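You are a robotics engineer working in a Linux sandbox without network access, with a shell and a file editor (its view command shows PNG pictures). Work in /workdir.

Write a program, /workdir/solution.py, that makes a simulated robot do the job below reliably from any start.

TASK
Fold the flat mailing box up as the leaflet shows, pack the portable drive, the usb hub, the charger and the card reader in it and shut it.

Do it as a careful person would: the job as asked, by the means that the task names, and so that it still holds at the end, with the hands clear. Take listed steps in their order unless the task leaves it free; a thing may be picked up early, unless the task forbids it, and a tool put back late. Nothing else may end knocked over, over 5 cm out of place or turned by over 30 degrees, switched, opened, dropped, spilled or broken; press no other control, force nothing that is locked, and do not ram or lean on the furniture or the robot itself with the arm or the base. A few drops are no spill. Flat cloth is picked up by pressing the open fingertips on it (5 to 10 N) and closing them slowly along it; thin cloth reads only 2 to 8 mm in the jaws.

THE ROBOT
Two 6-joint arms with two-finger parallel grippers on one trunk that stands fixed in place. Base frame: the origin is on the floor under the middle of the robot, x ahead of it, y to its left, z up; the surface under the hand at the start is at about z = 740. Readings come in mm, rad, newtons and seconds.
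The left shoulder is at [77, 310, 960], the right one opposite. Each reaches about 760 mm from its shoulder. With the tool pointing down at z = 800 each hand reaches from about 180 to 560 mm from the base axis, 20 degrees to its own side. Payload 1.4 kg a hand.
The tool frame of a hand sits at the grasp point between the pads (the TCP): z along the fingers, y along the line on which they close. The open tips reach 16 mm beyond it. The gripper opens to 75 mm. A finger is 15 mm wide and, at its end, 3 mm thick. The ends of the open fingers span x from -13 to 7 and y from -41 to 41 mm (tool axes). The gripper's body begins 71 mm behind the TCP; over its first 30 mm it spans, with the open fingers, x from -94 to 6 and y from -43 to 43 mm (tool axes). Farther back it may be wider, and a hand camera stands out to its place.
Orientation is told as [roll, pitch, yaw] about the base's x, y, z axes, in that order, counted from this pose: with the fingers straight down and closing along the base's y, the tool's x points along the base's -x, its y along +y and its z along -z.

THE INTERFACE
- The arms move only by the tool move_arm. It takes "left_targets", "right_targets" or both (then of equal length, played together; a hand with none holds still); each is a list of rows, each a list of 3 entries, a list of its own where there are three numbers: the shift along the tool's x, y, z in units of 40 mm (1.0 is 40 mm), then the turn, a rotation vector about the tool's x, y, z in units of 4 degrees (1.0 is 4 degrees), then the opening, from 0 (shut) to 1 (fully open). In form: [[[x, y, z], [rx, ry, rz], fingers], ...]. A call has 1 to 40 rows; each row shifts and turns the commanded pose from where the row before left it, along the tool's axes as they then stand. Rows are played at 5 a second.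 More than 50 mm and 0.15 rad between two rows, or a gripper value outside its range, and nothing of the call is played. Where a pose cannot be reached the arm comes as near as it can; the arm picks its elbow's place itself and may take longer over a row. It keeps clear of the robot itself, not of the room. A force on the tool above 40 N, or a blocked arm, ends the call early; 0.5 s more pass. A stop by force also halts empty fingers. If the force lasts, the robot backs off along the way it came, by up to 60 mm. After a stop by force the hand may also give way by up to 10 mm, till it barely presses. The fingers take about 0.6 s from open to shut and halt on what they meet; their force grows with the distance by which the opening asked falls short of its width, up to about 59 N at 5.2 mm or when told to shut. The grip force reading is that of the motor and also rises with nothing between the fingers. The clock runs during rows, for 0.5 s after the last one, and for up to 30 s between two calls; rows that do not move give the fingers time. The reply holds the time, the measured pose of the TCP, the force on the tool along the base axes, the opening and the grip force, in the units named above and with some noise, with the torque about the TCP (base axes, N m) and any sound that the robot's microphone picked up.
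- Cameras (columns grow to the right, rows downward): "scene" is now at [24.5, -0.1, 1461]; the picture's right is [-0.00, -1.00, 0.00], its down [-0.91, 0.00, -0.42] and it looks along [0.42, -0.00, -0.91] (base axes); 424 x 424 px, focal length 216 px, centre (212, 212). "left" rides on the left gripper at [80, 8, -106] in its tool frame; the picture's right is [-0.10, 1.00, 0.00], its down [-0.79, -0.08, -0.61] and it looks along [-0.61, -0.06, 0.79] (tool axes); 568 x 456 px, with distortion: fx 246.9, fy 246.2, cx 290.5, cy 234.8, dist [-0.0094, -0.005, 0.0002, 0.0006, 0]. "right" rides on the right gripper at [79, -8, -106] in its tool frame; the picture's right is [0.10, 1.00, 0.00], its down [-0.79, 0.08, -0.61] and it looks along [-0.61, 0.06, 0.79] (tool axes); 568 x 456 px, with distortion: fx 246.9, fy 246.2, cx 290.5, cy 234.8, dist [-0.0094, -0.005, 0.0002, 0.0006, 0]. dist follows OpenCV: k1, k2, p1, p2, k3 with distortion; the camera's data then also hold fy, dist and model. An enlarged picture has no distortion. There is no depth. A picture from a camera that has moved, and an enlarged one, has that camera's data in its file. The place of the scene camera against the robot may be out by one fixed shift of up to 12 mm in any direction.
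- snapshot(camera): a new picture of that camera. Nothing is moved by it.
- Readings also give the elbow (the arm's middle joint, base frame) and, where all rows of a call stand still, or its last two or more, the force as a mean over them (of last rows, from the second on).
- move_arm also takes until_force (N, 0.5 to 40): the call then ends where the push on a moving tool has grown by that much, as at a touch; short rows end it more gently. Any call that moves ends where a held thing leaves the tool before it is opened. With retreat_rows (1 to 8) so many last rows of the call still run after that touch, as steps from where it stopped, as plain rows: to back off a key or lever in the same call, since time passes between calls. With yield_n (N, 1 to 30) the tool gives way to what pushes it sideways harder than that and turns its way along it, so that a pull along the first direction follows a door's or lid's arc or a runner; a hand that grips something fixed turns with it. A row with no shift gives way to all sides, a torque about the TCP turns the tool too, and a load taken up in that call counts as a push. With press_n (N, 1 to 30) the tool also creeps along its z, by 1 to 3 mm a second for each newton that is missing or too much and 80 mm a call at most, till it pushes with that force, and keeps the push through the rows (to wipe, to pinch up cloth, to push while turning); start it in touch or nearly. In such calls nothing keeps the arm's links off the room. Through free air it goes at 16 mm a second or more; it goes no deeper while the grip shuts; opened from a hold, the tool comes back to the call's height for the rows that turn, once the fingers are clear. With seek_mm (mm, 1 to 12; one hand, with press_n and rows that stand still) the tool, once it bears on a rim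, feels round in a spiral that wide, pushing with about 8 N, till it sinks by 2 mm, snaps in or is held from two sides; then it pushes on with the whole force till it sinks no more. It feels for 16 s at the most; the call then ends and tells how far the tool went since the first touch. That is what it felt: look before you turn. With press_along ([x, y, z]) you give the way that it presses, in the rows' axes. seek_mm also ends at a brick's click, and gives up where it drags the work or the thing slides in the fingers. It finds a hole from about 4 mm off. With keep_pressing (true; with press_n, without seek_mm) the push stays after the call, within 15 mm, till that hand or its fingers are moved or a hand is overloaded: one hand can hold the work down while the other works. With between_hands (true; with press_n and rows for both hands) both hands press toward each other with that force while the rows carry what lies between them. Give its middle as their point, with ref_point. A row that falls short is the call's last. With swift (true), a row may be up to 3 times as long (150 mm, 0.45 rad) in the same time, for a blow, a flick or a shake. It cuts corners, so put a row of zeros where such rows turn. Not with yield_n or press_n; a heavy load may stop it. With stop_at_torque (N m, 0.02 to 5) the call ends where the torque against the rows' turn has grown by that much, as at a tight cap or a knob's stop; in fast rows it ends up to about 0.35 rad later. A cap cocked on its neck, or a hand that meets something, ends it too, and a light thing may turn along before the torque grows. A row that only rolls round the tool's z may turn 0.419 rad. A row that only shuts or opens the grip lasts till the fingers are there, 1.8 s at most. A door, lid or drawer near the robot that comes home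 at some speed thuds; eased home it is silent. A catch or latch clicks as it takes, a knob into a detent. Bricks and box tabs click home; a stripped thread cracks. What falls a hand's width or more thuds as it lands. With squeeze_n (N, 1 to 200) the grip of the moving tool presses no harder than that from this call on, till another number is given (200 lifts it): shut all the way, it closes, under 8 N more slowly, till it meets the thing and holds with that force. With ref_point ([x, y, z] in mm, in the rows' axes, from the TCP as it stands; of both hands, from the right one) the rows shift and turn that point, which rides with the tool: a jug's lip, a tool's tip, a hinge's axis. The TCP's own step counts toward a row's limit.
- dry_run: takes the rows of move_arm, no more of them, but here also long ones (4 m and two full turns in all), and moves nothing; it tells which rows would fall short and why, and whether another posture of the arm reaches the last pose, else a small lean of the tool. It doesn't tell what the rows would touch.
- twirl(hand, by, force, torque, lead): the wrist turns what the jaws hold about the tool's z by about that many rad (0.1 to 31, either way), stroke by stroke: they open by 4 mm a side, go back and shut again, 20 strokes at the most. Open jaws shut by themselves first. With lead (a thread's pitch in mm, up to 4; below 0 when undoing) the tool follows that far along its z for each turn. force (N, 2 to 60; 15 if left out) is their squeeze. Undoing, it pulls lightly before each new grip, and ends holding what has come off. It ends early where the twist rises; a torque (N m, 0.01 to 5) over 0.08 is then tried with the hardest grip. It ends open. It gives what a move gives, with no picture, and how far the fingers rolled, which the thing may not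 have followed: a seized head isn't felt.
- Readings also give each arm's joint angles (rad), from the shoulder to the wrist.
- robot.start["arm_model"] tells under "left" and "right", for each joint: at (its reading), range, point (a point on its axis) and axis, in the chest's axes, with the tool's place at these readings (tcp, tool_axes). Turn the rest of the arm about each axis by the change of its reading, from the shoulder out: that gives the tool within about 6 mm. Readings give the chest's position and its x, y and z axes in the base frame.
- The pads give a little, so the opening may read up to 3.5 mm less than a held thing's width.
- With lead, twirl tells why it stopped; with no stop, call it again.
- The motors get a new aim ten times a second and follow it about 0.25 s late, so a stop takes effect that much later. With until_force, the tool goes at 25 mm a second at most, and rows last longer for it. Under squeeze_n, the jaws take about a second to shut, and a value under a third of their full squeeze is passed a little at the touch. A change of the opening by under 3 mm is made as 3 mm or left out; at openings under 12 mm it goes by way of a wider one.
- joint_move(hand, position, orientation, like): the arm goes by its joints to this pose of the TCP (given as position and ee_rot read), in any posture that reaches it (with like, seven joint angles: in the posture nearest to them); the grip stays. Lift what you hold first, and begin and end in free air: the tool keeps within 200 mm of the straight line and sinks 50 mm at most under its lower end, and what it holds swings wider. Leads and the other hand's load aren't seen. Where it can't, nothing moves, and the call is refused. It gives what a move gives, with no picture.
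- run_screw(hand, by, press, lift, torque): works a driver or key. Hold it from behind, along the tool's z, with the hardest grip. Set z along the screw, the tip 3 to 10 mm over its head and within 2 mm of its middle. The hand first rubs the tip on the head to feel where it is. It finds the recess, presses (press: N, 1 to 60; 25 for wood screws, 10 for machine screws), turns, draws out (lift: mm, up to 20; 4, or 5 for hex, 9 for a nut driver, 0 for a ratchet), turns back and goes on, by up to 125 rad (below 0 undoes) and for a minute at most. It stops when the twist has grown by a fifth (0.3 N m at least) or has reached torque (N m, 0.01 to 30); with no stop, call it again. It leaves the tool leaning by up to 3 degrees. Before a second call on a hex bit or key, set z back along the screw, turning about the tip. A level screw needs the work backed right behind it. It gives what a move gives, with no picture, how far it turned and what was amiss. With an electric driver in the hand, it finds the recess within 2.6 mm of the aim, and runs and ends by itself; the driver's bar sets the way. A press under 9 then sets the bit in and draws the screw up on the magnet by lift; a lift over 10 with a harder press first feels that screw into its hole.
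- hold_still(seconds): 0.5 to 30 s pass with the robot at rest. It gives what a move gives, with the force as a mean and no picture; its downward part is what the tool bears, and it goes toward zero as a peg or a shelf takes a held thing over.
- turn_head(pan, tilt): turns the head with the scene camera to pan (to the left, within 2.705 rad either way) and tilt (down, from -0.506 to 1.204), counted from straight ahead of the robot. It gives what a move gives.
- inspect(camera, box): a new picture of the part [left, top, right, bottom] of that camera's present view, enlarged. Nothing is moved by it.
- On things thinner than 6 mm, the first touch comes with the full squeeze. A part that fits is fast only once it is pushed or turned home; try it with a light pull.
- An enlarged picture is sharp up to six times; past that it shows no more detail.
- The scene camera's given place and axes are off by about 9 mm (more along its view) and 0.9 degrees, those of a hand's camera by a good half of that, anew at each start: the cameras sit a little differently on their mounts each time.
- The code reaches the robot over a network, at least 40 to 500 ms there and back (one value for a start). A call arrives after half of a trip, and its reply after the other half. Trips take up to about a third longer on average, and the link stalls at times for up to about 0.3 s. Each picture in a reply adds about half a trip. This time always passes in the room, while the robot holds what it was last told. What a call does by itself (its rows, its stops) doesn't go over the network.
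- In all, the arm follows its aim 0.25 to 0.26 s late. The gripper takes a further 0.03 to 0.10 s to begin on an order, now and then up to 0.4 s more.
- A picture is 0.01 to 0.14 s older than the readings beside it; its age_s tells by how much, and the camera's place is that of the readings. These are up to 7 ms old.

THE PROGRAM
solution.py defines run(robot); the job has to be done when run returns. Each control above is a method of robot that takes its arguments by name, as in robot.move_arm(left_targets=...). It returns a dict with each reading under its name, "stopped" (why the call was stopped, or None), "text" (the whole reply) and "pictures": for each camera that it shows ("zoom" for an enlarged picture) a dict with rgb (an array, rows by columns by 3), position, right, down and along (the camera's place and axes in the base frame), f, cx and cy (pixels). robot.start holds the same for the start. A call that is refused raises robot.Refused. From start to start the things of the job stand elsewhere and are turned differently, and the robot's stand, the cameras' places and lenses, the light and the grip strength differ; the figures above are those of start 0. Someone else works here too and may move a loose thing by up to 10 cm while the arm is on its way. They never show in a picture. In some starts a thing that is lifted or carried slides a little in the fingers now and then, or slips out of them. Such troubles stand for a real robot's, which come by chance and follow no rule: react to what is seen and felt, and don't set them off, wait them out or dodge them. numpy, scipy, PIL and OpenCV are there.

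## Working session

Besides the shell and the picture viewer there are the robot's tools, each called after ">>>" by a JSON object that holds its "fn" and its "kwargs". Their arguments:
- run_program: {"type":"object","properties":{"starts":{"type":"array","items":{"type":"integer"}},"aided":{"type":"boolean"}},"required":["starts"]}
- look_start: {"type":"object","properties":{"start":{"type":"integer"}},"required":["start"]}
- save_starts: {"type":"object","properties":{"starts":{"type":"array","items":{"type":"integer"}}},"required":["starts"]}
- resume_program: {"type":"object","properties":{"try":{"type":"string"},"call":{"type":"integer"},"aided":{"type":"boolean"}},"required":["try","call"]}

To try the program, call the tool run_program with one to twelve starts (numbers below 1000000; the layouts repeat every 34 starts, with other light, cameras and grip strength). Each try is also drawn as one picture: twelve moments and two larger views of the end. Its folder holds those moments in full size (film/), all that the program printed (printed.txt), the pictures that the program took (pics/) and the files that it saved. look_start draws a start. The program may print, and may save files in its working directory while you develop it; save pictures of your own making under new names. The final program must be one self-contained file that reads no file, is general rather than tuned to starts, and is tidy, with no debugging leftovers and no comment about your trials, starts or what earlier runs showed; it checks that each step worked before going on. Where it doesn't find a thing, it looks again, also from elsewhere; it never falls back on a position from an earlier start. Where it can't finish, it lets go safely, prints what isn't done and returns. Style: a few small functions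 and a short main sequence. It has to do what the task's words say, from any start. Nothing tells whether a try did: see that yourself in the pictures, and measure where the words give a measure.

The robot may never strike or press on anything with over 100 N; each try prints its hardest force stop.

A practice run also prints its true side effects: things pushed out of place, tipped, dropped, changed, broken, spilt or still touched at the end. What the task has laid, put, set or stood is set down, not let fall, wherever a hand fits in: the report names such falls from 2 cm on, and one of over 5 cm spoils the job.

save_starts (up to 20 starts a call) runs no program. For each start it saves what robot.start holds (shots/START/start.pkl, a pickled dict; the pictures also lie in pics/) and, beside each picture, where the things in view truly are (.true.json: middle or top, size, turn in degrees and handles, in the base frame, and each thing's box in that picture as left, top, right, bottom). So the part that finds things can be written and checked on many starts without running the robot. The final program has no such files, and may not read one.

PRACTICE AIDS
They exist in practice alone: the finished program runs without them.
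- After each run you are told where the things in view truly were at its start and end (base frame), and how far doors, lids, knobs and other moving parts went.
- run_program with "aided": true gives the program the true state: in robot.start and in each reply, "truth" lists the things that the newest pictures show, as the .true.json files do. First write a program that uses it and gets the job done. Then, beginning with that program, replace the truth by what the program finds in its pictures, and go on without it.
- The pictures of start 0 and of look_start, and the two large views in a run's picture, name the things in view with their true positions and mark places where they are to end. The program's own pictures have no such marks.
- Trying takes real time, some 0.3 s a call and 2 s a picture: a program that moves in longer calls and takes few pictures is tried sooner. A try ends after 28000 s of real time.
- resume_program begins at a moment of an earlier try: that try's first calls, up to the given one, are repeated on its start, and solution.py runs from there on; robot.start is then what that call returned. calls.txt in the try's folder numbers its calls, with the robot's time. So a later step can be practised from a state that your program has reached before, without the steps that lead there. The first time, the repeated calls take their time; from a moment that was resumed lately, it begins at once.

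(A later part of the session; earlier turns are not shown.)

```bash
cd /workdir && cat src/c_see.py src/d_rig.py
```

```text
# ------------------------------------------------------------------------------------ pictures

CARD_HUE = 0.105


class View:
    """A picture, its camera, and its colours as log(red/green), log(blue/green), log(light)."""

    def __init__(self, picture):
        self.picture = picture
        left, _, right = np.linalg.svd(vec(picture['right'], picture['down'], picture['along']).T)
        self.camera = vec(*picture['position']), left @ right
        rgb = cv2.GaussianBlur(picture['rgb'].astype(np.float32), (0, 0), 0.8) + 1
        self.light = rgb.mean(2)
        self.colour = np.log(np.dstack([rgb[..., 0] / rgb[..., 1], rgb[..., 2] / rgb[..., 1], self.light]))

    def pose_in(self, p, axes):
        return axes.T @ (self.camera[0] - p), axes.T @ self.camera[1]

    def project(self, points, camera=None):
        at, axes = camera or self.camera
        local, picture = (points - at) @ axes, self.picture
        x, y = (local[..., k] / np.maximum(local[..., 2], 1) for k in (0, 1))
        if 'dist' in picture:
            k1, k2, p1, p2, k3 = picture['dist']
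            r2 = np.minimum(x * x + y * y, 4)
            bulge = 1 + k1 * r2 + k2 * r2 ** 2 + k3 * r2 ** 3
            x, y = (x * bulge + 2 * p1 * x * y + p2 * (r2 + 2 * x * x),
                    y * bulge + p1 * (r2 + 2 * y * y) + 2 * p2 * x * y)
        return np.stack([picture['cx'] + picture['f'] * x - 0.5,
                         picture['cy'] + picture.get('fy', picture['f']) * y - 0.5], -1)

    def tones(self):
        """The colours, counted from the table's."""
        grid = np.stack(np.meshgrid(np.arange(270, 640, 6), np.arange(-280, 280, 6), [TABLE]), -1)
        pixels = self.project(grid.reshape(-1, 3))
        colours = np.stack([sample(self.colour[..., k], pixels) for k in range(3)], -1)
        colours = colours[colours[:, 1] < np.nanpercentile(colours[:, 1], 40) + 0.13]
        near = abs(colours[:, 0] - np.percentile(colours[:, 0], 20)) < 0.03
        return self.colour - np.median(colours[near], 0).astype(np.float32)

    def cover(self, solids, shape, scale=1):
        """Mask of the pixels that convex solids (given by their corners) cover."""
        mask = np.zeros(shape, np.uint8)
        pixels = np.int32(np.round(((self.project(np.concatenate(solids)) + 0.5) * scale - 0.5) * 16))
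        for corners in np.split(pixels, np.cumsum([len(solid) for solid in solids])[:-1]):
            cv2.fillConvexPoly(mask, cv2.convexHull(corners), 1, cv2.LINE_8, 4)
        return mask


def sample(image, pixels, outside=np.nan):
    return map_coordinates(image, [pixels[..., 1], pixels[..., 0]], order=1, cval=outside)


def masked_sum(image, mask):
    return cv2.mean(image, mask)[0] * cv2.countNonZero(mask)


def match(likeness, mask, ring=7):
    """How well a mask fits a map of likeness (1 for, -1 against), near its rim: 1 at best."""
    disc = np.ones((2 * ring + 1,) * 2, np.uint8)
    inner, outer = mask - cv2.erode(mask, disc), cv2.dilate(mask, disc) - mask
    return (cv2.mean(likeness, inner)[0] - cv2.mean(likeness, outer)[0]) / 2


def card_map(view):
    """1 where a picture shows card, -1 where it shows table, 0 where it shows something else."""
    hue, blue, light = np.moveaxis(view.tones(), -1, 0)
    plain = (light > -1.1) & (hue < 0.36) & (hue > -0.2) & ((blue < 0.1) | (light > -0.4))
    return np.float32(np.clip((hue / CARD_HUE - 0.5) * 3, -1, 1) * plain)


def dark_lines(view):
    """0 to 1: how much a pixel looks like the dark cut edge of corrugated card."""
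    light = view.colour[..., 2]
    ridge = cv2.morphologyEx(light, cv2.MORPH_BLACKHAT, np.ones((7, 7), np.uint8))
    return np.clip(cv2.GaussianBlur(ridge, (0, 0), 1.0) / 0.3, 0, 1)


# ------------------------------------------------------------------------------------ the box

def mirrored(half):
    return half + [(u, -v) for u, v in reversed(half)]


def make_panels():
    """Name: (parent, a point of the crease, the way it points when flat, outline)."""
    panels = {
        'base': (None, (0, 0), U, mirrored([(71.6, 101.6), (-71.6, 101.6)])),
        'front': ('base', (-71.6, 0), -U, mirrored([(-71.6, 102), (-116.6, 102)])),
        'top': ('front', (-116.6, 0), -U, mirrored([(-116.6, 98.5), (-123.3, 98.5)])),
        'inner': ('top', (-123.3, 0), -U, mirrored([(-123.3, 98.5), (-165.5, 96)])),
        'back': ('base', (71.6, 0), U, mirrored([(71.6, 101.5), (117, 101.5)])),
        'lid': ('back', (117, 0), U, mirrored([(117, 98), (251, 98)])),
        'tuck': ('lid', (251, 0), U, mirrored([(251, 92), (289, 82)]))}
    sided = {
        'side': ('base', (0, 101.6), V, [(-68.2, 101.6), (-68.2, 146.7), (68.2, 146.7), (68.2, 101.6)]),
        'front ear': ('side', (-68.2, 0), -U,
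                      [(-68.2, 103.5), (-127.5, 103.5), (-127.5, 134), (-108, 145), (-68.2, 145)]),
        'back ear': ('side', (68.2, 0), U, [(68.2, 104), (122, 105), (122, 135), (104, 145), (68.2, 145)]),
        'wing': ('lid', (0, 97), V, [(123, 97), (124, 102), (129.5, 109.5), (139, 118), (152, 127),
                                     (165, 134.5), (231, 134.5), (245, 97)])}
    for side, (name, (parent, point, out, outline)) in itertools.product(HANDS, sided.items()):
        panels[name, side] = ((parent, side) if parent == 'side' else parent, (point[0], side * point[1]),
                              out * [1, side, 1], [(u, side * v) for u, v in outline])
    return {name: (parent, vec(*point, CARD / 2), np.cross(out, UP),
                   np.array([(u, v, CARD / 2) for u, v in outline]))
            for name, (parent, point, out, outline) in panels.items()}


PANELS = make_panels()
# The flat blank's outline on its left, and the corners of its cut edges that face the scene camera.
BLANK = [(289, 0), (289, 82), (251, 91.5), (251, 98), (245, 98), (231, 134.5), (165, 134.5), (152, 127),
         (139, 118), (129.5, 109.5), (124, 102), (123, 98), (122, 105), (122, 135), (104, 145), (69, 145),
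         (69, 146.7), (-69, 146.7), (-69, 145), (-108, 145), (-127.5, 134), (-127.5, 103.5), (-118, 102.5),
         (-118, 98.5), (-165, 96), (-165, 0)]
CUT_EDGES = {'side': (1, 2), 'front ear': (2, 3, 4), 'back ear': (2, 3, 4), 'wing': (2, 3, 4, 5, 6, 7)}


def blank_outline(place):
    """Points along the flat blank's upper edge, and the outward normals there."""
    points, normals = [], []
    for start, end in zip(np.array(BLANK[:-1]), np.array(BLANK[1:])):
        length = norm(end - start)
        if length >= 9:
            along = (end - start) / length
            for s, side in itertools.product(np.linspace(2.5, length - 2.5, int(length / 4)), HANDS):
                u, v = start + along * s
                points.append((u, side * v, CARD))
                normals.append((along[1], -side * along[0], 0))
    return placed(place, points), np.array(normals) @ frame(place)[1].T


def along_line(corners, spacing):
    return np.concatenate([np.linspace(a, b, int(norm(b - a) / spacing) + 2)[:-1]
                           for a, b in zip(corners[:-1], corners[1:])])


class Box:
    """Where the box stands and how far each of its creases is folded."""

    def __init__(self, place, folds=None):
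        self.place = vec(*place)
        self.folds = dict.fromkeys(PANELS, 0.0) | (folds or {})

    def poses(self):
        """For each panel, the turn and shift that take it from the flat blank to the base frame."""
        poses = {None: frame(self.place)[::-1]}
        for name, (parent, point, axis, _) in PANELS.items():
            turned, shift = poses[parent]
            folded = turned @ rot(axis, self.folds[name])
            poses[name] = folded, shift + (turned - folded) @ point
        return poses

    def solids(self, poses=None):
        poses, half = poses or self.poses(), UP * CARD / 2
        return [np.r_[outline + half, outline - half] @ poses[name][0].T + poses[name][1]
                for name, (_, _, _, outline) in PANELS.items()]

    def points(self):
        """Points all over the panels."""
        sheets = [along_line(np.r_[solid, solid[:1]][:len(solid) // 2 + 1] * k + (1 - k) * solid.mean(0), 7)
                  for solid in self.solids() for k in np.linspace(0.1, 1, 7)]
        return np.concatenate(sheets)

    def cut_edges(self, view, poses):
        """Pixels along the cut edges that face the camera."""
        pixels = [np.zeros((0, 2))]
        for name, edge in EDGE_POINTS.items():
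            turned, shift = poses[name]
            points = edge @ turned.T + shift
            sight = view.camera[0] - points[0]
            if abs(turned[:, 1] @ sight) > 0.6 * norm(sight):
                pixels.append(view.project(points))
        return np.concatenate(pixels)

    def fit(self, view, unknown=(), moved=False):
        """Fit the place, and the folds named unknown, to a picture; tell how well it fits."""
        cards, lines = cv2.resize(card_map(view), None, fx=2, fy=2), dark_lines(view)
        names = list(unknown)

        def score(numbers):
            box = Box(numbers[:3], self.folds | dict(zip(names, numbers[3:])))
            poses = box.poses()
            outline = masked_sum(cards, view.cover(box.solids(poses), cards.shape, 2))
            return outline + 25 * sample(lines, box.cut_edges(view, poses), 0).sum()

        numbers = np.r_[self.place, [self.folds[name] for name in names]]
        numbers[:3] = climb(lambda place: score(np.r_[place, numbers[3:]]), numbers[:3],
                            vec(8, 8, 3) * (4 if moved else 1), 4 if moved else 2)[0]
        for k in range(3, len(numbers)):
            tries = [np.r_[numbers[:k], angle, numbers[k + 1:]] for angle in np.arange(0, 121, 4)]
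            numbers = max([numbers] + tries, key=score)
        numbers = climb(score, numbers, [2, 2, 0.8] + [4] * len(names), 3)[0]
        self.place = numbers[:3]
        self.folds.update(zip(names, numbers[3:]))
        return match(cards, view.cover(self.solids(), cards.shape, 2), 12)


EDGE_POINTS = {(name, side): along_line(PANELS[name, side][3][list(corners)], 3)
               for name, corners in CUT_EDGES.items() for side in HANDS}


# ------------------------------------------------------------------------------------ the robot

WORLD = vec(0, 0, 0)


class Rig:
    """The robot and the box. Aims are told in the box frame unless another place is given."""

    def __init__(self, robot):
        self.robot, self.reply = robot, robot.start
        self.arms = {side: Arm(side, robot.start) for side in HANDS}
        self.box = Box(WORLD)
        self.scene = View(robot.start['pictures']['scene'])
        self.scene_fix = np.zeros(3), np.eye(3)
        self.clicks = 0

    def joints(self, side):
        return self.arms[side].joints(*self.arms[side].read(self.reply))

    def opening(self, side):
        return self.reply[HANDS[side] + '_opening']

    def aim(self, side):
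        return self.arms[side].aim.into(self.box.place)

    def tip(self, side):
        """Where the aimed point of a hand has got to."""
        p, axes = self.arms[side].true_pose(self.joints(side))
        return seen_from(self.box.place, p + axes @ self.arms[side].aim.at)

    def can(self, side, *aims):
        return all(self.arms[side].can(aim.out_of(self.box.place)) for aim in aims)

    def first_reachable(self, side, aims, rise=60):
        for aim in aims:
            if self.can(side, aim, aim.but(p=aim.p + rise * UP, F=NO_FORCE)):
                return aim
        raise Trouble(f'the {HANDS[side]} hand cannot reach')

    def play(self, poses, **options):
        """Move hands through poses; one that has fewer rows waits at its last."""
        rows = {side: self.arms[side].rows(own) for side, own in poses.items()}
        count = max(map(len, rows.values()))
        for own in rows.values():
            (_, _, fingers), end = own[-1]
            own += [([[0, 0, 0], [0, 0, 0], fingers], end)] * (count - len(own))
        for first in range(0, count, 40):
            targets = {}
            for side, own in rows.items():
                targets[HANDS[side] + '_targets'] = [row for row, _ in own[first:first + 40]]
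                self.arms[side].told = own[first:first + 40][-1][1]
            self.reply = self.robot.move_arm(**targets, **options)
            self.clicks += self.reply['text'].count('click')
            if self.reply['stopped'] or 'out of reach' in self.reply['text']:
                for side in rows:
                    self.arms[side].take_up(self.reply, self.arms[side].told[2])
                raise Trouble(self.reply['stopped'] or 'a pose was out of reach')

    def move_both(self, goals, step=30, turn=6, force_step=2.5, slack=25, **options):
        """Take each hand through its goals, all in the same time."""
        ways = {side: interpolate(self.aim(side), own, step, turn, force_step) for side, own in goals.items()}
        count = max(map(len, ways.values()))
        ways = {side: [way[(k * len(way) - 1) // count].out_of(self.box.place) for k in range(1, count + 1)]
                for side, way in ways.items()}
        self.play({side: self.arms[side].commands(way) for side, way in ways.items()}, **options)
        for side in goals:
            if norm(self.aim(side).p - self.tip(side)) > slack:
                raise Trouble(f'the {HANDS[side]} hand is not where it should be')

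    def move(self, side, *goals, **options):
        self.move_both({side: goals}, **options)

    def swing_joints(self, goals):
        """Go by the joints, through free air; goals are pairs of joint angles and opening."""
        self.play({side: self.arms[side].swing(*goal) for side, goal in goals.items()})
        for side, (joints, _) in goals.items():
            self.arms[side].rest_at(joints)

    def swing(self, aims):
        solved = {side: self.arms[side].solve(aim.out_of(self.box.place)) for side, aim in aims.items()}
        if min(room for _, _, room in solved.values()) < 0.02:
            raise Trouble('a hand cannot reach')
        self.swing_joints({side: (solved[side][0], aim.g) for side, aim in aims.items()})
        for side, aim in aims.items():
            self.arms[side].aim = aim.out_of(self.box.place)

    def park(self, *sides):
        """Take the hands out of the scene camera's way."""
        goals = {}
        for side in sides or HANDS:
            arm, home = self.arms[side], vec(250, 390 * side, 985)
            if norm(arm.told[0] - home) > 1:
                goals[side] = arm.joints(home, tool(yaw=20 * side)), arm.told[2]
        if goals:
            self.swing_joints(goals)

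    def let_go(self):
        """Ease off, open what grips, draw back along the fingers and make the commands known again."""
        for side, arm in self.arms.items():
            p, axes = arm.read(self.reply)
            opening = arm.told[2] if self.opening(side) < 1.5 else min(75, self.opening(side) + 12)
            back = p - 50 * axes[:, 2]
            way = [(p, axes, opening)] * 4 + [(back, axes, opening), (back + 70 * UP, axes, opening)]
            if p[2] < TABLE + 200:
                with suppress(Trouble):
                    self.play({side: way}, squeeze_n=200)
            with suppress(self.robot.Refused):
                self.reply = self.robot.joint_move(
                    hand=arm.name, position=self.reply[arm.name + '_position'],
                    orientation=self.reply[arm.name + '_ee_rot'], like=self.reply[arm.name + '_joint angles'])
            arm.take_up(self.reply, opening)
        with suppress(Trouble):
            self.park()

    def scene_view(self, points=None):
        """A picture of the scene camera, enlarged to the points if any are given."""
        self.park()
        if points is None:
            view = self.scene = View(self.robot.snapshot(camera='scene')['pictures']['scene'])
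        else:
            pixels, size = self.scene.project(points), len(self.scene.light)
            half = min(np.ptp(pixels, axis=0).max() / 2 + 12, size / 2)
            middle = np.clip((pixels.min(0) + pixels.max(0)) / 2, half, size - half)
            part = [int(x) for x in (*(middle - half), *(middle + half))]
            view = View(self.robot.inspect(camera='scene', box=part)['pictures']['zoom'])
        view.camera = view.camera[0] + self.scene_fix[0], self.scene_fix[1] @ view.camera[1]
        return view

    def hand_view(self, side):
        view = View(self.robot.snapshot(camera=HANDS[side])['pictures'][HANDS[side]])
        view.camera = self.arms[side].true_camera(self.joints(side))
        return view

    def look(self, *unknown):
        """Find the box again, and the angles of the creases named."""
        for attempt in range(4):
            before = self.box.place
            view = self.scene_view(np.concatenate(self.box.solids()) if attempt != 1 else table_corners())
            if self.box.fit(view, unknown, moved=attempt == 1) > 0.45 and norm(self.box.place - before) < 25:
                return view
        raise GiveUp('finding the box')


def table_corners():
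    return np.array(list(itertools.product((170, 700), (-400, 400), [TABLE])))
```

```bash
cd /workdir && cat src/e_calibrate.py src/f_hold.py
```

```text
# ------------------------------------------------------------------------------------ calibration
# The flat blank is a pattern of known shape. The scene camera and both hand cameras are matched to
# its outline, which ties the arms, the cameras and the table together.

def find_blank(view):
    """Search the whole table for the flat blank: how well it fits, and its place."""
    x, y = np.meshgrid(np.arange(0, 950, 4), np.arange(-550, 550, 4), indexing='ij')
    cards = np.float32(sample(card_map(view), view.project(np.dstack([x, y, 0 * x + TABLE])), -1) / 2)
    found, disc = [], np.ones((11, 11), np.uint8)
    for yaw in range(-60, 61, 2):
        outline = (np.array(mirrored(BLANK)) @ rot(UP, yaw)[:2, :2].T)[:, ::-1] / 4 + 85
        mask = cv2.fillPoly(np.zeros((171, 171), np.uint8), [np.int32(np.round(outline))], 1)
        inner, outer = mask - cv2.erode(mask, disc), cv2.dilate(mask, disc) - mask
        pattern = np.float32((mask / mask.sum() + inner / inner.sum()) / 2 - outer / outer.sum())
        scores = cv2.filter2D(cards, -1, pattern, borderType=cv2.BORDER_CONSTANT)
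        best = np.unravel_index(scores.argmax(), scores.shape)
        found.append((scores[best], x[best], y[best], yaw))
    return max(found)[0], vec(*max(found)[1:])


def find_edges(view, pixels, normals, reach):
    """How far along each normal the card ends, and how clear that edge is."""
    steps = np.arange(-reach - 4, reach + 4.01, 0.5)
    lines, across = pixels[:, None] + normals[:, None] * steps[:, None], normals[:, None, ::-1] * [1, -1]
    hue = np.mean([sample(view.colour[..., 0], lines + across * k) for k in (-1.5, 0, 1.5)], 0)
    drop = convolve1d(np.nan_to_num(hue), np.r_[-np.ones(6), 0, np.ones(6)] / 6, axis=1)
    light = sample(view.light, lines, 0)
    even = minimum_filter1d(light, 15) > np.maximum(0.6 * maximum_filter1d(light, 15), 45)
    drop = np.where(even & (abs(steps) <= reach) & (drop < 0.2), drop, 0)
    best = np.clip(np.argmax(drop * (1 - 0.3 * (steps / reach) ** 2), 1), 1, len(steps) - 2)
    before, peak, after = (drop[np.arange(len(pixels)), best + k] for k in (-1, 0, 1))
    between = np.clip((before - after) / 2 / np.minimum(before - 2 * peak + after, -1e-9), -1, 1)
    return steps[best] + 0.5 * between * ((before > 0) & (after > 0)), peak


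@dataclass
class Edges:
    """Points of the blank's outline, the pixels where a view shows them and the edge's normals there."""
    view: View
    points: np.ndarray
    pixels: np.ndarray
    normals: np.ndarray

    def misses(self, camera, points=None):
        shown = self.view.project(self.points if points is None else points, camera)
        return ((shown - self.pixels) * self.normals).sum(1)

    def only(self, keep):
        return Edges(self.view, self.points[keep], self.pixels[keep], self.normals[keep])


def match_blank(view, place, reaches):
    """Move a view's camera till the blank's outline lies on the picture's edges; give those edges."""
    points, outward = blank_outline(place)
    (at, axes), change = view.camera, np.zeros(6)

    def camera(change):
        return at + change[:3], rot(change[3:], 0.3) @ axes

    for reach in reaches:
        pixels = view.project(points)
        normals = (view.project(points + np.cross(UP, outward)) - pixels)[:, ::-1] * [1, -1]
        normals /= np.linalg.norm(normals, axis=1)[:, None] + 1e-9
        normals *= np.sign(((view.project(points + outward) - pixels) * normals).sum(1))[:, None]
        offsets, clearness = find_edges(view, pixels, normals, reach)
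        edges = Edges(view, points, pixels + normals * offsets[:, None], normals).only(clearness > 0.055)
        change = least_squares(lambda x: np.r_[edges.misses(camera(x)), x / 30], change,
                               loss='cauchy', f_scale=max(0.7, reach / 5)).x
        view.camera = camera(change)
    near = abs(edges.misses(view.camera)) < 1.2
    return edges.only(near) if near.sum() > max(90, 0.8 * len(near)) else None


def point_camera(view, place):
    """Turn a view's camera, by up to 13 degrees, till the blank's outline lies near the card's edges."""
    points, outward = (part[::3] for part in blank_outline(place))
    lit = cv2.erode(view.light, np.ones((5, 5))) > 50
    hue = np.where(lit, cv2.GaussianBlur(view.colour[..., 0], (0, 0), 2), np.nan)

    def score(camera):
        inner, outer = (sample(hue, view.project(points + k * outward, camera)) for k in (-9, 9))
        return np.where(inner - outer < 0.2, np.clip(inner - outer, -0.05, 0.1), 0).sum()

    turns = itertools.product(np.arange(-13, 13.1, 1.3), np.arange(-13, 13.1, 1.3), range(-9, 10, 3))
    view.camera = max(((view.camera[0], view.camera[1] @ rot(turn)) for turn in turns), key=score)


def finger_end(side):
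    return vec(6, 38.6 * side, 16)


def find_fingertip(view, mount, side):
    """The pixel where an open finger ends in its own camera's picture, or nan."""
    guess, root = (view.project(finger_end(side) + vec(0, 2.2 * side, -24) * k, mount) for k in (0, 1))
    along = (guess - root) / norm(guess - root)
    across = vec(-along[1], along[0])
    s, t = np.meshgrid(np.arange(-45, 28, 0.25), np.arange(-30, 30, 0.25), indexing='ij')
    red = cv2.GaussianBlur(np.float32(view.picture['rgb'][..., 0]), (0, 0), 0.5)
    patch = sample(red, guess + s[..., None] * along + t[..., None] * across)
    dark, bright = np.percentile(patch[:40], 15), np.median(patch[-100:])
    labels = cv2.connectedComponents(np.uint8(patch < (dark + bright) / 2))[1]
    finger = labels == np.bincount(labels[0], minlength=2)[1:].argmax() + 1
    width = finger.sum(1)
    end = np.nonzero(width >= 8)[0].max(initial=0)
    if bright < 1.7 * dark or not 40 <= end <= len(width) - 8 or width[end - 20] > 50 or width[end - 39] > 70:
        return vec(np.nan, np.nan)
    rows = slice(end - 14, end - 4)
    return guess + along * s[end, 0] + across * t[rows][finger[rows]].mean()


def fit_arm(arm, sights):
    """Find the errors of an arm that explain what its camera saw: the blank, and its own fingertips."""
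    view, loads = sights[0][1].view, [arm.load(joints) for joints, _, _ in sights]
    tips = [tips for _, _, tips in sights if np.isfinite(tips).all()]

    def misses(errors):
        parts = [errors / ERROR_SIZE]
        for (joints, edges, _), load in zip(sights, loads):
            parts.append(edges.misses(arm.true_camera(joints, errors, load)) * 4.5 / len(edges.points) ** 0.5)
        if tips:
            ends = view.project(np.array([finger_end(side) for side in HANDS]), arm.true_mount(errors))
            parts.append((ends - np.median(tips, 0)).ravel() / 0.15)
        return np.concatenate(parts)

    fit = least_squares(misses, arm.errors, x_scale=ERROR_SIZE, max_nfev=12)
    arm.errors = fit.x
    return np.sqrt(2 * fit.cost / len(sights))


def viewing_poses(arm, place, chance):
    """Joint angles of varied poses over the table from which the hand's camera sees much of the blank."""
    points, poses = blank_outline(place)[0], []
    while len(poses) < 22:
        p = chance.uniform((290, -120, TABLE + 85), (500, 120, TABLE + 140))
        yaw, pitch, roll = chance.uniform((-110, -25, -30), (110, 30, 30))
        axes = tool(0, pitch, yaw - 30 * arm.side) @ rot(U, roll)
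        camera = p + axes @ arm.mount[0]
        x, y, z = ((points - camera) @ axes @ arm.mount[1]).T
        in_sight = np.sum((abs(x) < z) & (y < 0.25 * z) & (y > -0.85 * z))
        if (in_sight >= (170 if poses else 220) and camera[0] > 220 and (p + axes @ WRIST)[0] < 560
                and arm.can(Aim(p, axes, 75, at=np.zeros(3)), 0.2)):
            poses.append(arm.joints(p, axes))
    return poses[:1] + sorted(poses[1:], key=lambda joints: joints[5])


def calibrate_arm(rig, side, chance):
    arm, sights = rig.arms[side], []
    arm.errors = np.zeros(len(ERROR_SIZE))
    for joints in viewing_poses(arm, rig.box.place, chance):
        rig.swing_joints({side: (joints, 75)})
        rig.reply = rig.robot.hold_still(seconds=0.5)
        view = rig.hand_view(side)
        if len(sights) < 2:
            point_camera(view, rig.box.place)
        edges = match_blank(view, rig.box.place, (20, 12, 6, 3))
        if edges:
            sights.append((rig.joints(side), edges, [find_fingertip(view, arm.mount, k) for k in HANDS]))
            if len(sights) < 5:
                fit_arm(arm, sights)
    return len(sights) >= 14 and fit_arm(arm, sights) < 12


def locate_blank(rig):
    """Find the blank with the scene camera, turning the head if it has to."""
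    for pan, tilt in ((0, 1.0), (0, 1.1), (0.2, 1.0), (-0.2, 1.0)):
        rig.robot.turn_head(pan=pan, tilt=tilt)
        score, place = find_blank(rig.scene_view())
        view, rig.box = rig.scene_view(blank_outline(place)[0]), Box(place)
        rig.box.fit(view)
        at, axes = view.camera
        if score > 0.4 and match_blank(view, rig.box.place, (10, 6, 3)):
            rig.scene_fix = view.camera[0] - at, view.camera[1] @ axes.T
            return
    raise GiveUp('finding the flat box')


def calibrate(rig):
    """Calibrate the scene camera and each arm; an arm is done again if the blank moved meanwhile."""
    locate_blank(rig)
    rig.look()
    chance = np.random.default_rng(2)
    for side in HANDS:
        for _ in range(3):
            before, good = rig.box.place, calibrate_arm(rig, side, chance)
            rig.look()
            if good and norm(rig.box.place - before) < 2:
                break
        else:
            raise GiveUp(f'calibrating the {HANDS[side]} arm')
    middles = {arm: arm.joints(vec(360, 0, TABLE + 40), DOWN) for arm in rig.arms.values()}
    shift = np.mean([arm.chain(j)[0] - arm.true_pose(j)[0] for arm, j in middles.items()], 0) * [1, 1, 0]
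    for arm in rig.arms.values():
        arm.errors[6:9] += shift
    rig.scene_fix = rig.scene_fix[0] + shift, rig.scene_fix[1]
    rig.box.place = rig.box.place + shift


# ------------------------------------------------------------------------------------ holding the box

SIDE_WALL = 101.6
RIM = 46.3


def leaning(side, lean, pitch, turn=0):
    """Axes of a hand that leans out to its own side, for a box that is turned by -turn."""
    return rot(UP, turn) @ tool(side * lean, pitch)


def reach_over(rig, side, point, force, lean, pitch, turn=0):
    """Bring the shut fingers over a point, leaning more if need be; give the aim that presses on it."""
    tilts = [leaning(side, lean + more, pitch - more, turn) for more in range(0, 21, 2)]
    corners = [TIP + np.clip(-10 * axes[2], -1, 1) * [7, 2.5, 0] for axes in tilts]
    aim = rig.first_reachable(side, [Aim(point, axes, 0, -force * UP, at) for axes, at in zip(tilts, corners)])
    rig.swing({side: aim.but(p=(*aim.p[:2], 75), F=NO_FORCE)})
    return aim


def hold_down(rig, side, *how):
    aim = reach_over(rig, side, *how)
    rig.move(side, aim.but(p=aim.p + 9 * UP, F=NO_FORCE))
    rig.move(side, aim.but(F=NO_FORCE), aim, step=10, force_step=4)


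def lift_off(rig, side):
    rig.move(side, dict(F=NO_FORCE), vec(*rig.aim(side).p[:2], 80), force_step=5)


def come_down(rig, side, aim, height=50):
    rig.swing({side: aim.shifted(height * UP)})
    rig.move(side, aim, slack=10)


def touch_table(rig, side, aim, slide):
    """Set the shut fingers on the table and draw them a little along it; tell the height felt."""
    come_down(rig, side, aim.shifted(10 * UP), 60)
    rig.move(side, aim.but(p=aim.p + slide / 6, F=-4 * UP), aim.p + slide, step=8)
    return rig.tip(side)[2]


def wall_axes(side, angle):
    """The way up a side wall, and the way square to it into the box."""
    c, s = cos_sin(angle)
    return vec(0, side * c, s), vec(0, -side * s, c)


def side_grip(side, u=0, angle=84):
    return Aim(vec(u, side * SIDE_WALL, CARD / 2) + 22 * wall_axes(side, angle)[0], leaning(side, 90 - angle, -8), 38)


FRONT_GRIP = Aim((-68, -15, 28), tool(-24, yaw=90), 34)


def grip_wall(rig, side, aim, force=0):
    come_down(rig, side, aim)
    rig.move(side, dict(g=0))
    if not 1 < rig.opening(side) < 12:
        raise Trouble('the fingers missed the wall')
    rig.move(side, dict(F=-force * UP))


def release_wall(rig, side):
    rig.move(side, dict(F=NO_FORCE), *[dict(g=30)] * 3, rig.aim(side).p + 55 * UP)


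def way_between(places):
    """Places of the box in small steps."""
    counts = [int(max(norm((b - a)[:2]) / 12, abs(b - a)[2] / 4.5)) + 2 for a, b in zip(places, places[1:])]
    return np.concatenate([np.linspace(a, b, n)[1:] for a, b, n in zip(places, places[1:], counts)])


def slide_box(rig, *goals):
    """Take the box by a wall that stands and slide it over the table."""
    way = way_between([rig.box.place, *map(np.array, goals)])
    grips = [(RIGHT, FRONT_GRIP)] * is_rolled(rig.box)
    grips += [(side, side_grip(side, u)) for u in (0, -30, 30) for side in HANDS if side_is_up(rig.box, side)]
    for side, grip in grips:
        if rig.can(side, grip, grip.shifted(50 * UP)) and all(rig.arms[side].can(grip.out_of(x)) for x in way):
            grip_wall(rig, side, grip)
            rig.play({side: rig.arms[side].commands([grip.but(g=0).out_of(place) for place in way])})
            rig.box.place = way[-1]
            release_wall(rig, side)
            return
    raise Trouble('no hand can slide the box')
```

```bash
cd /workdir && cat src/g_tray.py src/i_lid.py src/j_main.py
```

```text
# ------------------------------------------------------------------------------------ steps 2 to 6
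# Card springs back by about half of what it is folded, so every crease is folded well past its goal.

def side_is_up(box, side):
    return box.folds['side', side] > 68


def pry_side(rig, side, height):
    """Push on a flat side wall's cut edge and lift it by friction, so that a finger fits under it."""
    inward, held = -side * V, rig.aim(-side).F

    def edge(angle, push, lift):
        up, normal = wall_axes(side, angle)
        return dict(p=vec(0, side * SIDE_WALL, height) + 45 * up, F=lift * normal - push * up)

    rig.move_both({side: [edge(0, 13, -3)], -side: [dict(F=held - 6.5 * inward)]}, force_step=2)
    rig.move(side, edge(0, 13, 0), edge(10, 13, 3), *[edge(angle, 13, 5) for angle in (20, 30, 40, 48)],
             step=1.5, force_step=1, slack=99)
    rig.move_both({side: [edge(35, 3, 1), dict(p=(0, side * 155, 20), F=NO_FORCE)], -side: [dict(F=held)]},
                  step=8, force_step=3)


def fold_side(rig, side):
    """One hand holds the base down; the other gets under the side wall and folds it right over."""
    def under(angle, force, radius=36, inwards=0):
        up, normal = wall_axes(side, angle)
        return dict(p=vec(0, side * (SIDE_WALL + 2 * up[2]), CARD / 2 - 3 * normal[2]) + radius * up,
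                    F=force * normal - inwards * up)

    hold_down(rig, -side, (0, -side * 58, CARD), 22, 15, -10)
    height = touch_table(rig, side, side_finger(side), -side * 8 * V)
    if rig.box.folds['side', side] < 20:
        pry_side(rig, side, height)
    rig.move(side, dict(p=(0, side * 153, height + 2), R=leaning(side, 30, 0), F=NO_FORCE),
             dict(p=(0, side * 145, height + 2), F=-side * 3 * V), step=6)
    rig.move(side, under(20, 4, 41, 4), under(30, 4, 40, 4), under(45, 5, 38, 2), under(60, 5),
             dict(under(70, 4), R=leaning(side, 20, 0)), step=5)
    rig.move(side, *[under(angle, 4) for angle in range(80, 131, 10)], under(140, 8), under(150, 15),
             under(164, 22), step=8)
    rig.move(side, under(130, 2), under(110, 0), (0, side * 110, 70), step=12, force_step=4)
    lift_off(rig, -side)
    rig.box.folds |= {('side', side): 83, ('front ear', side): -36, ('back ear', side): -36}


def side_finger(side):
    return Aim((0, side * 155, 0), leaning(side, -2, 0), at=(0, -2 * side, 16))


def turn_ear(rig, side, end, start, flipped=False):
    """Take an ear between the nearly shut fingers and turn it as far as the wrist goes; tell where it rests."""
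    up, inward = wall_axes(side, 82)
    axis, crease = np.cross(end * U, inward), vec(68.2 * end, side * SIDE_WALL, CARD / 2) + 26 * up
    radius, pitch = (35, -18) if flipped else (35, -10) if end > 0 else (47, 0)

    def fork(angle, opening, force=0, ahead=0):
        axes = tool(side * 8, pitch * np.clip((110 - angle) / 70, 0, 1), 180 * flipped)
        return Aim(crease + rot(axis, angle) @ U * end * radius + inward * np.clip(angle / 10 - 10, 0, 5),
                   rot(axis, angle + ahead) @ axes, opening, force * rot(axis, angle) @ inward, (3, 0, 16))

    def loose(angle, opening):
        return rig.first_reachable(side, (fork(angle, opening, 0, ahead) for ahead in range(0, 33, 3)), 45)

    come_down(rig, side, loose(start, 36 if flipped else 48), 45)
    angles = [angle for angle in np.arange(start + 25, 161, 5) if rig.can(side, fork(angle, 6, 1.5))]
    if not angles:
        raise Trouble('the wrist cannot turn the ear')
    rig.move(side, loose(start + 5, 24), loose(start + 12, 12), loose(start + 20, 6), turn=7)
    rig.move(side, *[fork(angle, 6, 1.5) for angle in angles], turn=7)
    rest = 0.57 * (angles[-1] - 10)
    rig.move(side, *[loose(angle, 6) for angle in np.linspace(angles[-1], rest, 6)], dict(g=30),
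             loose(rest, 30).shifted(45 * UP), turn=8)
    return rest


def pinch_back_ear(rig, side):
    """Pinch a back ear flat against its side wall."""
    up, inward = wall_axes(side, 85)

    def jaws(angle, outside, shut=False):
        c, s = cos_sin(angle)
        gap = 34 * s + outside + CARD
        return Aim(vec(68.2 + 34 * c, side * SIDE_WALL, CARD / 2) + 24 * up + inward * (gap / 2 - outside - 1.3),
                   leaning(side, 5, -8), 0 if shut else gap, at=(6.5, 0, 16))

    come_down(rig, side, jaws(55, 12), 40)
    rig.move(side, jaws(70, 10), jaws(90, 8), jaws(110, 5), jaws(130, 2), jaws(145, 0), jaws(160, 0),
             *[jaws(175, 0, True)] * 4, step=8)
    rig.move(side, jaws(160, 2), jaws(145, 3), *[jaws(angle, 4) for angle in (130, 110, 90, 75)], step=10)
    rig.move(side, rig.aim(side).p + 45 * UP)


def ear_is_in(box, name, side):
    return box.folds[name, side] > 70


def fold_ears(rig, side):
    """One hand holds the box by its wall; the other folds the ears of the opposite wall in."""
    folds = rig.box.folds
    grip_wall(rig, -side, side_grip(-side, 10), 3)
    if not ear_is_in(rig.box, 'back ear', side):
        if folds['back ear', side] < 60:
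            turn_ear(rig, side, 1, max(folds['back ear', side] - 5, -22))
        pinch_back_ear(rig, side)
        folds['back ear', side] = 90
    if not ear_is_in(rig.box, 'front ear', side):
        if folds['front ear', side] < 28:
            folds['front ear', side] = turn_ear(rig, side, -1, max(folds['front ear', side] - 5, -22))
        folds['front ear', side] = turn_ear(rig, side, -1, folds['front ear', side], flipped=True)
    release_wall(rig, -side)


def on_flap(end, first, second, radius, v=0, hinge=48):
    """A point of the front (-1) or back (1) panels, bent at the base and at a second crease; the normal there."""
    (c1, s1), (c2, s2), beyond = cos_sin(first), cos_sin(first + second), radius - hinge
    return vec(end * (71.6 + hinge * c1 + beyond * c2), v, CARD / 2 + hinge * s1 + beyond * s2), vec(-end * s2, 0, c2)


def raise_front(rig):
    """Push sideways on the front panels' cut edge and lift them by friction till the wall is upright."""
    def edge(front, top, push, lift=0, out=0):
        point, normal = on_flap(-1, front, top, 80, -97 - out)
        return dict(p=point + (height + contact - CARD / 2) * UP, F=push * V + lift * normal)

    hold_down(rig, LEFT, (0, 33, CARD), 24, 22, 3)
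    held = rig.aim(LEFT).F
    height = touch_table(rig, RIGHT, Aim((-151.6, -106, 0), leaning(RIGHT, 8, 7), at=(0, 2, 16)), 5 * V)
    contact = max(0, -1.5 - height)
    first = dict(edge(0, 0, 12, -3), at=(0, 2, 16 - contact))
    rig.move_both({RIGHT: [first], LEFT: [dict(F=held - 6 * V)]}, force_step=2)
    rig.move(RIGHT, edge(10, 0, 12, 3.5), step=2.5, force_step=0.7)
    for front, top in ((25, 0), (40, 0), (55, 3), (70, 6), (83, 10)):
        rig.move(RIGHT, edge(front, top, 12 + top / 20, 3.5 + top / 18), step=5, force_step=0.7, slack=120)
        if rig.tip(RIGHT)[1] > -77:
            break
    back = [edge(0.8 * front, 5, 6, 1), edge(0.6 * front, 4, 0, 0, 3), edge(0.6 * front, 4, 0, 0, 18)]
    rig.move_both({RIGHT: back, LEFT: [dict(F=held)]}, step=10, force_step=3)
    lift_off(rig, RIGHT)
    lift_off(rig, LEFT)
    rig.box.folds['front'] = 45


def is_rolled(box):
    return box.folds['front'] > 80 and box.folds['top'] + box.folds['inner'] > 150


def curl_top(rig):
    """Push the front wall upright with the finger's slope and bend the wall top over."""
    corner = vec(-7.5, 0, 16)

    def edge(front, top, pitch, force=NO_FORCE, at=corner - vec(9.9, 0, 9.9), radius=95):
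        point, normal = on_flap(-1, front, top, radius, -55)
        return Aim(point - normal * CARD / 2, leaning(RIGHT, 12, pitch), 0, force, at)

    start = edge(min(rig.box.folds['front'], 46), 0, 3).shifted(-10 * U)
    come_down(rig, RIGHT, start)
    rig.move(RIGHT, edge(55, 0, 3, (1.5, 0, -0.5)), edge(70, 2, 5, (2.5, 0, -1)), edge(85, 8, 12, (3, 0, -2)),
             edge(90, 26, 20, (2.5, 0, -7)), edge(90, 42, 20, (2, 0, -6)), edge(90, 60, 20, (2, 0, -5)), step=6)
    rig.move(RIGHT, edge(90, 75, 20, (2, 0, -7.5), corner, 81), edge(90, 90, 18, (1.5, 0, -9), corner, 81),
             edge(90, 100, 18, (1, 0, -13), corner, 81), step=5)
    rig.move(RIGHT, edge(80, 80, 20, (0, 0, -3), corner, 81), edge(60, 60, 20, NO_FORCE, corner), (-110, -55, 105),
             step=10)


def roll_inner_wall(rig):
    """With open jaws astride the front wall, lead the inner wall round and down into the box."""
    axes, top, finger = tool(yaw=90), vec(-69, -70, RIM), vec(0, -26.5, 16)

    def face(front, bend, force=NO_FORCE):
        point, normal = on_flap(-1, front, bend, 89, -70)
        return Aim(point - 2.8 * normal, axes, 50, force, finger)

    come_down(rig, RIGHT, face(52, 40).shifted(-14 * U), 25)
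    rig.move(RIGHT, face(64, 42, (1, 0, -0.3)), face(78, 46, (2, 0, -1.3)), face(87, 52, (2.5, 0, -3)), step=6)
    force, goal = 4, None
    for _ in range(16):
        u, _, z = rig.tip(RIGHT) - top
        angle = np.degrees(np.arctan2(u, z)) % 360
        if angle > 142:
            return
        if goal:
            force = np.clip(force + (goal - angle - 3) * 0.2, 5, 12)
        goal = angle + 12
        (c, s), (c2, s2) = cos_sin(goal), cos_sin(angle + 6 + np.interp(angle, [60, 110], [8, 0]))
        radius = np.interp(goal, [90, 130, 175], [39, 36, 34])
        rig.move(RIGHT, dict(p=top + radius * vec(s, 0, c), F=force * vec(c2, 0, -s2)), step=4)
    raise Trouble('the inner wall does not come down')


def click_inner_wall(rig):
    """Squeeze the double wall together and push it down till its tabs click into the base."""
    rig.move(RIGHT, dict(p=(-46, -70, 7), F=(-2.5, 0, -5)), dict(p=(-46, -70, 6), F=(-5, 0, 0)), step=3)
    for opening in (40, 32):
        rig.move(RIGHT, dict(p=(-46, -70, 6), g=opening, at=(0, -opening / 2 - 1.5, 16)), step=3)
    rig.clicks = 0
    for _ in range(3):
        for _ in range(3):
            middle = -73 + min(rig.opening(RIGHT), 24) / 2
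            rig.move(RIGHT, dict(p=(middle, -70, 7), g=0, at=TIP, F=NO_FORCE), step=3, squeeze_n=200)
        for squeeze, force in ((20, 5), (20, 28), (12, 28), (8, 28)):
            if rig.clicks < 2:
                rig.move(RIGHT, dict(F=-force * UP), squeeze_n=squeeze)
        rig.move(RIGHT, dict(F=NO_FORCE), force_step=5)
        if rig.clicks:
            break
    rig.move(RIGHT, *[dict(g=19)] * 3, squeeze_n=200)
    rig.move(RIGHT, *[dict(g=45)] * 3, rig.aim(RIGHT).p + 70 * UP)


def roll_front(rig):
    hold_down(rig, LEFT, (42, 12, CARD), 24, 27, 0)
    if rig.box.folds['top'] < 25:
        curl_top(rig)
    roll_inner_wall(rig)
    click_inner_wall(rig)
    rig.park(RIGHT)
    lift_off(rig, LEFT)
    if rig.clicks:
        hold_down(rig, LEFT, (-68, 30, RIM + 1.5), 25, 0, 8)
        lift_off(rig, LEFT)
    rig.box.folds |= dict(front=90, top=90, inner=90) if rig.clicks else dict(front=53, top=54, inner=60)


def raise_back(rig):
    """One hand tips the tray, so that a finger of the other gets under the lid and lifts the back wall."""
    axes = leaning(RIGHT, 45, -5)

    def under(angle, force, behind):
        point, normal = on_flap(1, angle, min(angle / 3, 6), 105, -110, 45)
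        return Aim(point - behind * normal, axes, 0, force * normal)

    grip_wall(rig, LEFT, side_grip(LEFT, -30, 90))
    grip = rig.aim(LEFT)
    rig.move(LEFT, dict(p=grip.p + 34 * UP, F=0.6 * UP))
    come_down(rig, RIGHT, BACK_FINGER, 60)
    rig.move(RIGHT, BACK_FINGER.shifted(38 * V), step=10)
    rig.move_both({LEFT: [grip, dict(F=-8 * UP)], RIGHT: [under(8, 1.5, 0)]}, step=6)
    rig.move(RIGHT, *[under(angle, 2.4, np.interp(angle, [0, 45, 90], [18, 16, 8]))
                      for angle in range(17, 99, 9)], step=10)
    rig.move(RIGHT, under(80, 1.5, 16), under(60, 0.5, 16), under(45, 0, 16), under(32, 0, 16),
             under(32, 0, 16).shifted(-48 * V), step=15)
    release_wall(rig, LEFT)
    rig.box.folds |= dict(back=38, lid=2)


BACK_FINGER = Aim((176.6, -150, 8), leaning(RIGHT, 45, -5))


# ------------------------------------------------------------------------------------ steps 7 and 8

LID_HINGE = vec(71.6, 0, 46.6)


def lay_lid_back(rig):
    """Hold the tray by its front wall and press the lid down, so that its flaps can be folded on the table."""
    def on_lid(angle, force, above=0):
        point, normal = on_flap(1, angle, 0, 115, -70)
        return Aim(point + (CARD / 2 + above) * normal, leaning(RIGHT, 15, -25), 0, -force * normal)

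    now = rig.box.folds['back'] + 0.6 * rig.box.folds['lid']
    hold_down(rig, LEFT, (-68, 60, RIM + 1), 8, 20, 3)
    rig.swing({RIGHT: on_lid(now + 15, 0, 20)})
    rig.move(RIGHT, *[on_lid(angle, np.clip((now + 3 - angle) / 6, 0, 2.5)) for angle in np.arange(now + 6, 9, -10)],
             on_lid(4, 3), step=10)
    rig.move(RIGHT, on_lid(10, 0), on_lid(25, 0), on_lid(40, 0), step=15, force_step=4)
    lift_off(rig, LEFT)
    rig.box.folds |= dict(back=13, lid=0)


def sweep(rig, side, crease, inward, radius, axes, force, end):
    """Drive the fingertips round a crease from outside, with as much force as the card turns out to need."""
    goal = None
    for _ in range(18):
        off = rig.tip(side) - 0.8 * rig.aim(side).F * [1, 1, 0] - crease
        angle, distance = np.degrees(np.arctan2(off[2], -off @ inward)), np.hypot(off[2], off @ inward)
        if angle > end - 3:
            return
        if goal:
            force = np.clip(force + (goal - angle - 4) * 0.1, 3.5, 14)
        goal = min(angle + 18, end + 1)
        (c, s), (c2, s2) = cos_sin(goal), cos_sin(max(angle + 9, 45))
        push = force * (s2 * inward + c2 * UP) + np.clip((radius - distance) * 0.3, -2, 2) * (s2 * UP - c2 * inward)
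        rig.move(side, dict(p=crease + radius * (s * UP - c * inward) + 0.8 * push * [1, 1, 0], F=push, R=axes(goal)),
                 step=6, force_step=4, slack=40)
    raise Trouble('the flap does not fold')


def fold_flap(rig, side, name, crease, holder, pitch, force, end, turn=0):
    """Slip a finger under a flap of the lid, press the lid on the table and sweep the flap up and over."""
    inward, folded = rot(UP, turn) @ V * -side, rig.box.folds[name] > 20

    def axes(angle):
        return leaning(side, np.interp(angle, [40, 110], [45, 25]), pitch, turn)

    hold = reach_over(rig, -side, *holder, turn)
    beside = Aim(crease - 49 * inward + 8 * UP, axes(0), at=(3, 0, 16))
    come_down(rig, side, beside.shifted(12 * UP))
    rig.move(side, beside, beside.p + 19 * inward, step=8)
    rig.move(-side, hold.but(p=hold.p + 30 * UP, F=NO_FORCE))
    rig.move_both({-side: [hold.but(F=-3 * UP)], side: [dict(F=(0.7 * inward + 1.5 * UP) * (not folded))]},
                  step=5, force_step=4)
    rig.move_both({-side: [hold], side: [dict(F=(2 * inward + 3 * UP) * (not folded))]}, force_step=4)
    crease = crease + inward * np.clip((rig.tip(-side) - hold.p) @ inward * 0.7, -5, 5)
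    if folded:
        c, s = cos_sin(min(rig.box.folds[name], end) - 12)
        rig.move(side, dict(p=crease + 27 * (s * UP - c * inward), F=1.5 * inward + UP), step=6)
    sweep(rig, side, crease + UP * CARD / 2, inward, 27.5, axes, force - 1.5 * folded, end)
    if end > 110:
        rig.move(side, dict(p=crease + 27 * inward + 7 * UP, F=-22 * UP), step=4, force_step=3)
        away = [dict(p=crease + 23 * inward + 18 * UP, F=-3 * UP), dict(p=crease + 8 * inward + 32 * UP, F=NO_FORCE),
                crease - 8 * inward + 70 * UP]
    else:
        away = [dict(p=crease - 22 * inward + 20 * UP, F=NO_FORCE), crease - 45 * inward + 22 * UP,
                crease - 55 * inward + 70 * UP]
    rig.move(side, *away, step=12, force_step=5)
    lift_off(rig, -side)
    rig.box.folds[name] = 0.6 * (160 if end > 110 else end)


def fold_wing(rig, side):
    fold_flap(rig, side, ('wing', side), vec(190, 97 * side, 0), ((180, -45 * side, 2), 15, 20, -28), -16, 6, 140)


def fold_tuck(rig):
    """The tuck is folded only half way: its spring is what later holds the lid shut."""
    fold_flap(rig, RIGHT, 'tuck', vec(251, 0, 0), ((183, 0, 2), 21, 35, -5), -5, 7.5, 80, turn=90)


def behind_lid(angle, force, behind=0, radius=118, lean=45):
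    """The right fingertips on the lid's outer face; the angle counts the back wall's fold and the lid's."""
    back = np.interp(angle, [0, 20, 98], [0, 14, 90])
    point, normal = on_flap(1, back, angle - back, 45.3 + radius, 0, 45.3)
    return Aim(point - (CARD / 2 + behind) * normal, leaning(RIGHT, lean, -5, 90), 0, force * normal, (3, 0, 16))


def astride_tuck(slope, tuck, share=1):
    """One left finger on the lid, which slopes up by so much, and the other on the tuck."""
    (c, s), (c2, s2) = cos_sin(slope), cos_sin(tuck)
    along, down = vec(-c, 0, s), vec(-s, 0, -c)
    along_tuck, outward = c2 * along + s2 * down, s2 * along - c2 * down
    on_lid = LID_HINGE + 115 * along - 1.3 * down
    across = LID_HINGE + 134 * along + 27 * along_tuck + 1.3 * outward - on_lid
    push = share * 7.4 * np.clip((tuck - 52) / 50, 0, 1)
    force = share * max(0.3, (0.28 - push * (0.027 + 0.134 * c2)) / 0.115) * down - push * outward
    y = across / norm(across)
    z = y * y[2] - UP
    axes = np.c_[np.cross(y, z) / norm(z), y, z / norm(z)]
    return Aim(on_lid + 0.8 * force * [1, 1, 0], axes, norm(across) - 1.5, force, (0, -norm(across) / 2 - 0.75, 16))


def behind_back_wall(force, out=0, height=35):
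    return Aim((73 + out - 0.8 * force, 0, height), leaning(RIGHT, 30, -5, 90), 0, -force * U, (0, 2.5, 16))


def swing_lid_over(rig):
    """The left hand holds the front wall down while the right brings the lid over the tray."""
    now = max(0, rig.box.folds['back'] + rig.box.folds['lid'] - 20)
    hold_down(rig, LEFT, (-68, 0, RIM + 1), 10, 35, -5, 90)
    beyond, under = (behind_lid(now, 0, -8 * (now < 5), radius) for radius in (179, 111))
    come_down(rig, RIGHT, beyond, 70)
    rig.move(RIGHT, under, step=15)
    rig.move(RIGHT, *[behind_lid(angle, np.interp(angle, [85, 100], [2, 2.8]), np.interp(angle, [0, 45, 70], [10, 5, 0]))
                      for angle in np.arange(now + 20, 121, 10)], behind_lid(120, 2.8), step=12)
    rig.move(RIGHT, behind_lid(130, 3, 0, 105, 40), behind_lid(140, 3.6, 0, 85, 40), behind_lid(150, 4, 0, 72, 40), step=8)
    rig.move(LEFT, dict(F=NO_FORCE), dict(p=(-105, 0, 64), at=TIP), (-125, 0, 125), force_step=5)


def shut_lid(rig):
    """The left hand takes the lid over and steers the tuck in, while the right keeps the box from sliding."""
    swing_lid_over(rig)
    over = astride_tuck(30, 50, 0)
    rig.move(LEFT, over.shifted(20 * UP), over.shifted(4 * UP))
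    rig.move_both({LEFT: [astride_tuck(29, 52, 0.5), astride_tuck(28, 54)],
                   RIGHT: [behind_lid(150, 2, 0, 72, 40), behind_lid(150, 0, 10, 72, 40)]})
    rig.move(RIGHT, (50, 0, 110), behind_back_wall(0, 15, 70), behind_back_wall(0, 8))
    ease = 0
    for slope, tuck in ((27, 65), (25, 78), (23, 90), (22, 101), (19, 101), (16, 101), (13, 101), (10, 100)):
        aim = astride_tuck(slope, tuck)
        rig.move_both({LEFT: [aim.but(F=aim.F + ease * UP)], RIGHT: [behind_back_wall(aim.F[0])]}, step=4, force_step=1)
        ease = np.clip(ease + 0.1 * (aim.p - rig.tip(LEFT))[2], -1, 2)
    slack = aim.but(p=aim.p - 0.8 * aim.F * [1, 1, 0], F=-1.5 * UP)
    rig.move_both({LEFT: [slack], RIGHT: [behind_back_wall(0, 3)]}, step=4, force_step=2)
    rig.move(RIGHT, behind_back_wall(0, 15, 70), behind_lid(168, 0, 10, 85, 30), behind_lid(170, 3, 0, 85, 30))
    rig.move(LEFT, dict(F=NO_FORCE), slack.p + vec(-40, 0, 20), (-150, 0, 120))
    rig.move(RIGHT, behind_lid(175, 6, 0, 85, 30), behind_lid(180, 8, 0, 85, 30), dict(F=-12 * UP), step=6)
    lift_off(rig, RIGHT)
    rig.box.folds |= dict(back=88, lid=92, tuck=85)


# ------------------------------------------------------------------------------------ the job

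ROOMY, TURNING, TURNED = vec(345, -10, 0), vec(335, 25, -45), vec(380, 60, -90)


def ensure(rig, what, is_done, act, unknown=(), tries=3):
    """Do a step and look at its result; do it again if it did not work."""
    for _ in range(tries):
        if is_done():
            return
        try:
            act()
        except Trouble as trouble:
            print(f'{what}: {trouble}')
            rig.let_go()
        rig.look(*unknown)
    if not is_done():
        raise GiveUp(what)


def keep_at(rig, *way):
    def is_there():
        return norm((rig.box.place - way[-1])[:2]) < 12 and abs(rig.box.place[2] - way[-1][2]) < 5
    ensure(rig, 'sliding the box into place', is_there, lambda: slide_box(rig, *way))


def fold_tray(rig, first, place):
    box, folds = rig.box, rig.box.folds
    for side in (first, -first):
        ears = [('front ear', side), ('back ear', side)]
        ensure(rig, 'folding the side walls up', lambda: side_is_up(box, side), lambda: fold_side(rig, side),
               [('side', side), *ears])
        keep_at(rig, place)
    for side in HANDS:
        ears = [('front ear', side), ('back ear', side)]
        ensure(rig, 'folding the ears in', lambda: all(ear_is_in(box, *ear) for ear in ears),
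               lambda: fold_ears(rig, side), [*ears, ('side', side)])
        keep_at(rig, place)
    ensure(rig, 'folding the front wall up', lambda: folds['front'] > 36, lambda: raise_front(rig), ['front'])
    keep_at(rig, place)
    ensure(rig, 'rolling the inner wall over', lambda: is_rolled(box), lambda: roll_front(rig), ['front', 'top', 'inner'])
    ensure(rig, 'folding the back wall up', lambda: folds['back'] > 28, lambda: raise_back(rig), ['back', 'lid'])


def shut_box(rig):
    folds = rig.box.folds
    keep_at(rig, ROOMY)
    ensure(rig, 'laying the lid back', lambda: folds['back'] < 22, lambda: lay_lid_back(rig), ['back', 'lid'])
    for side in HANDS:
        ensure(rig, 'folding the lid wings', lambda: folds['wing', side] > 86, lambda: fold_wing(rig, side),
               [('wing', side), 'back'])
    keep_at(rig, TURNING, TURNED)
    ensure(rig, 'folding the tuck flap', lambda: folds['tuck'] > 36, lambda: fold_tuck(rig), ['tuck', 'back'])
    ensure(rig, 'shutting the lid', lambda: folds['back'] + folds['lid'] > 174, lambda: shut_lid(rig),
           ['back', 'lid', 'tuck'])
```

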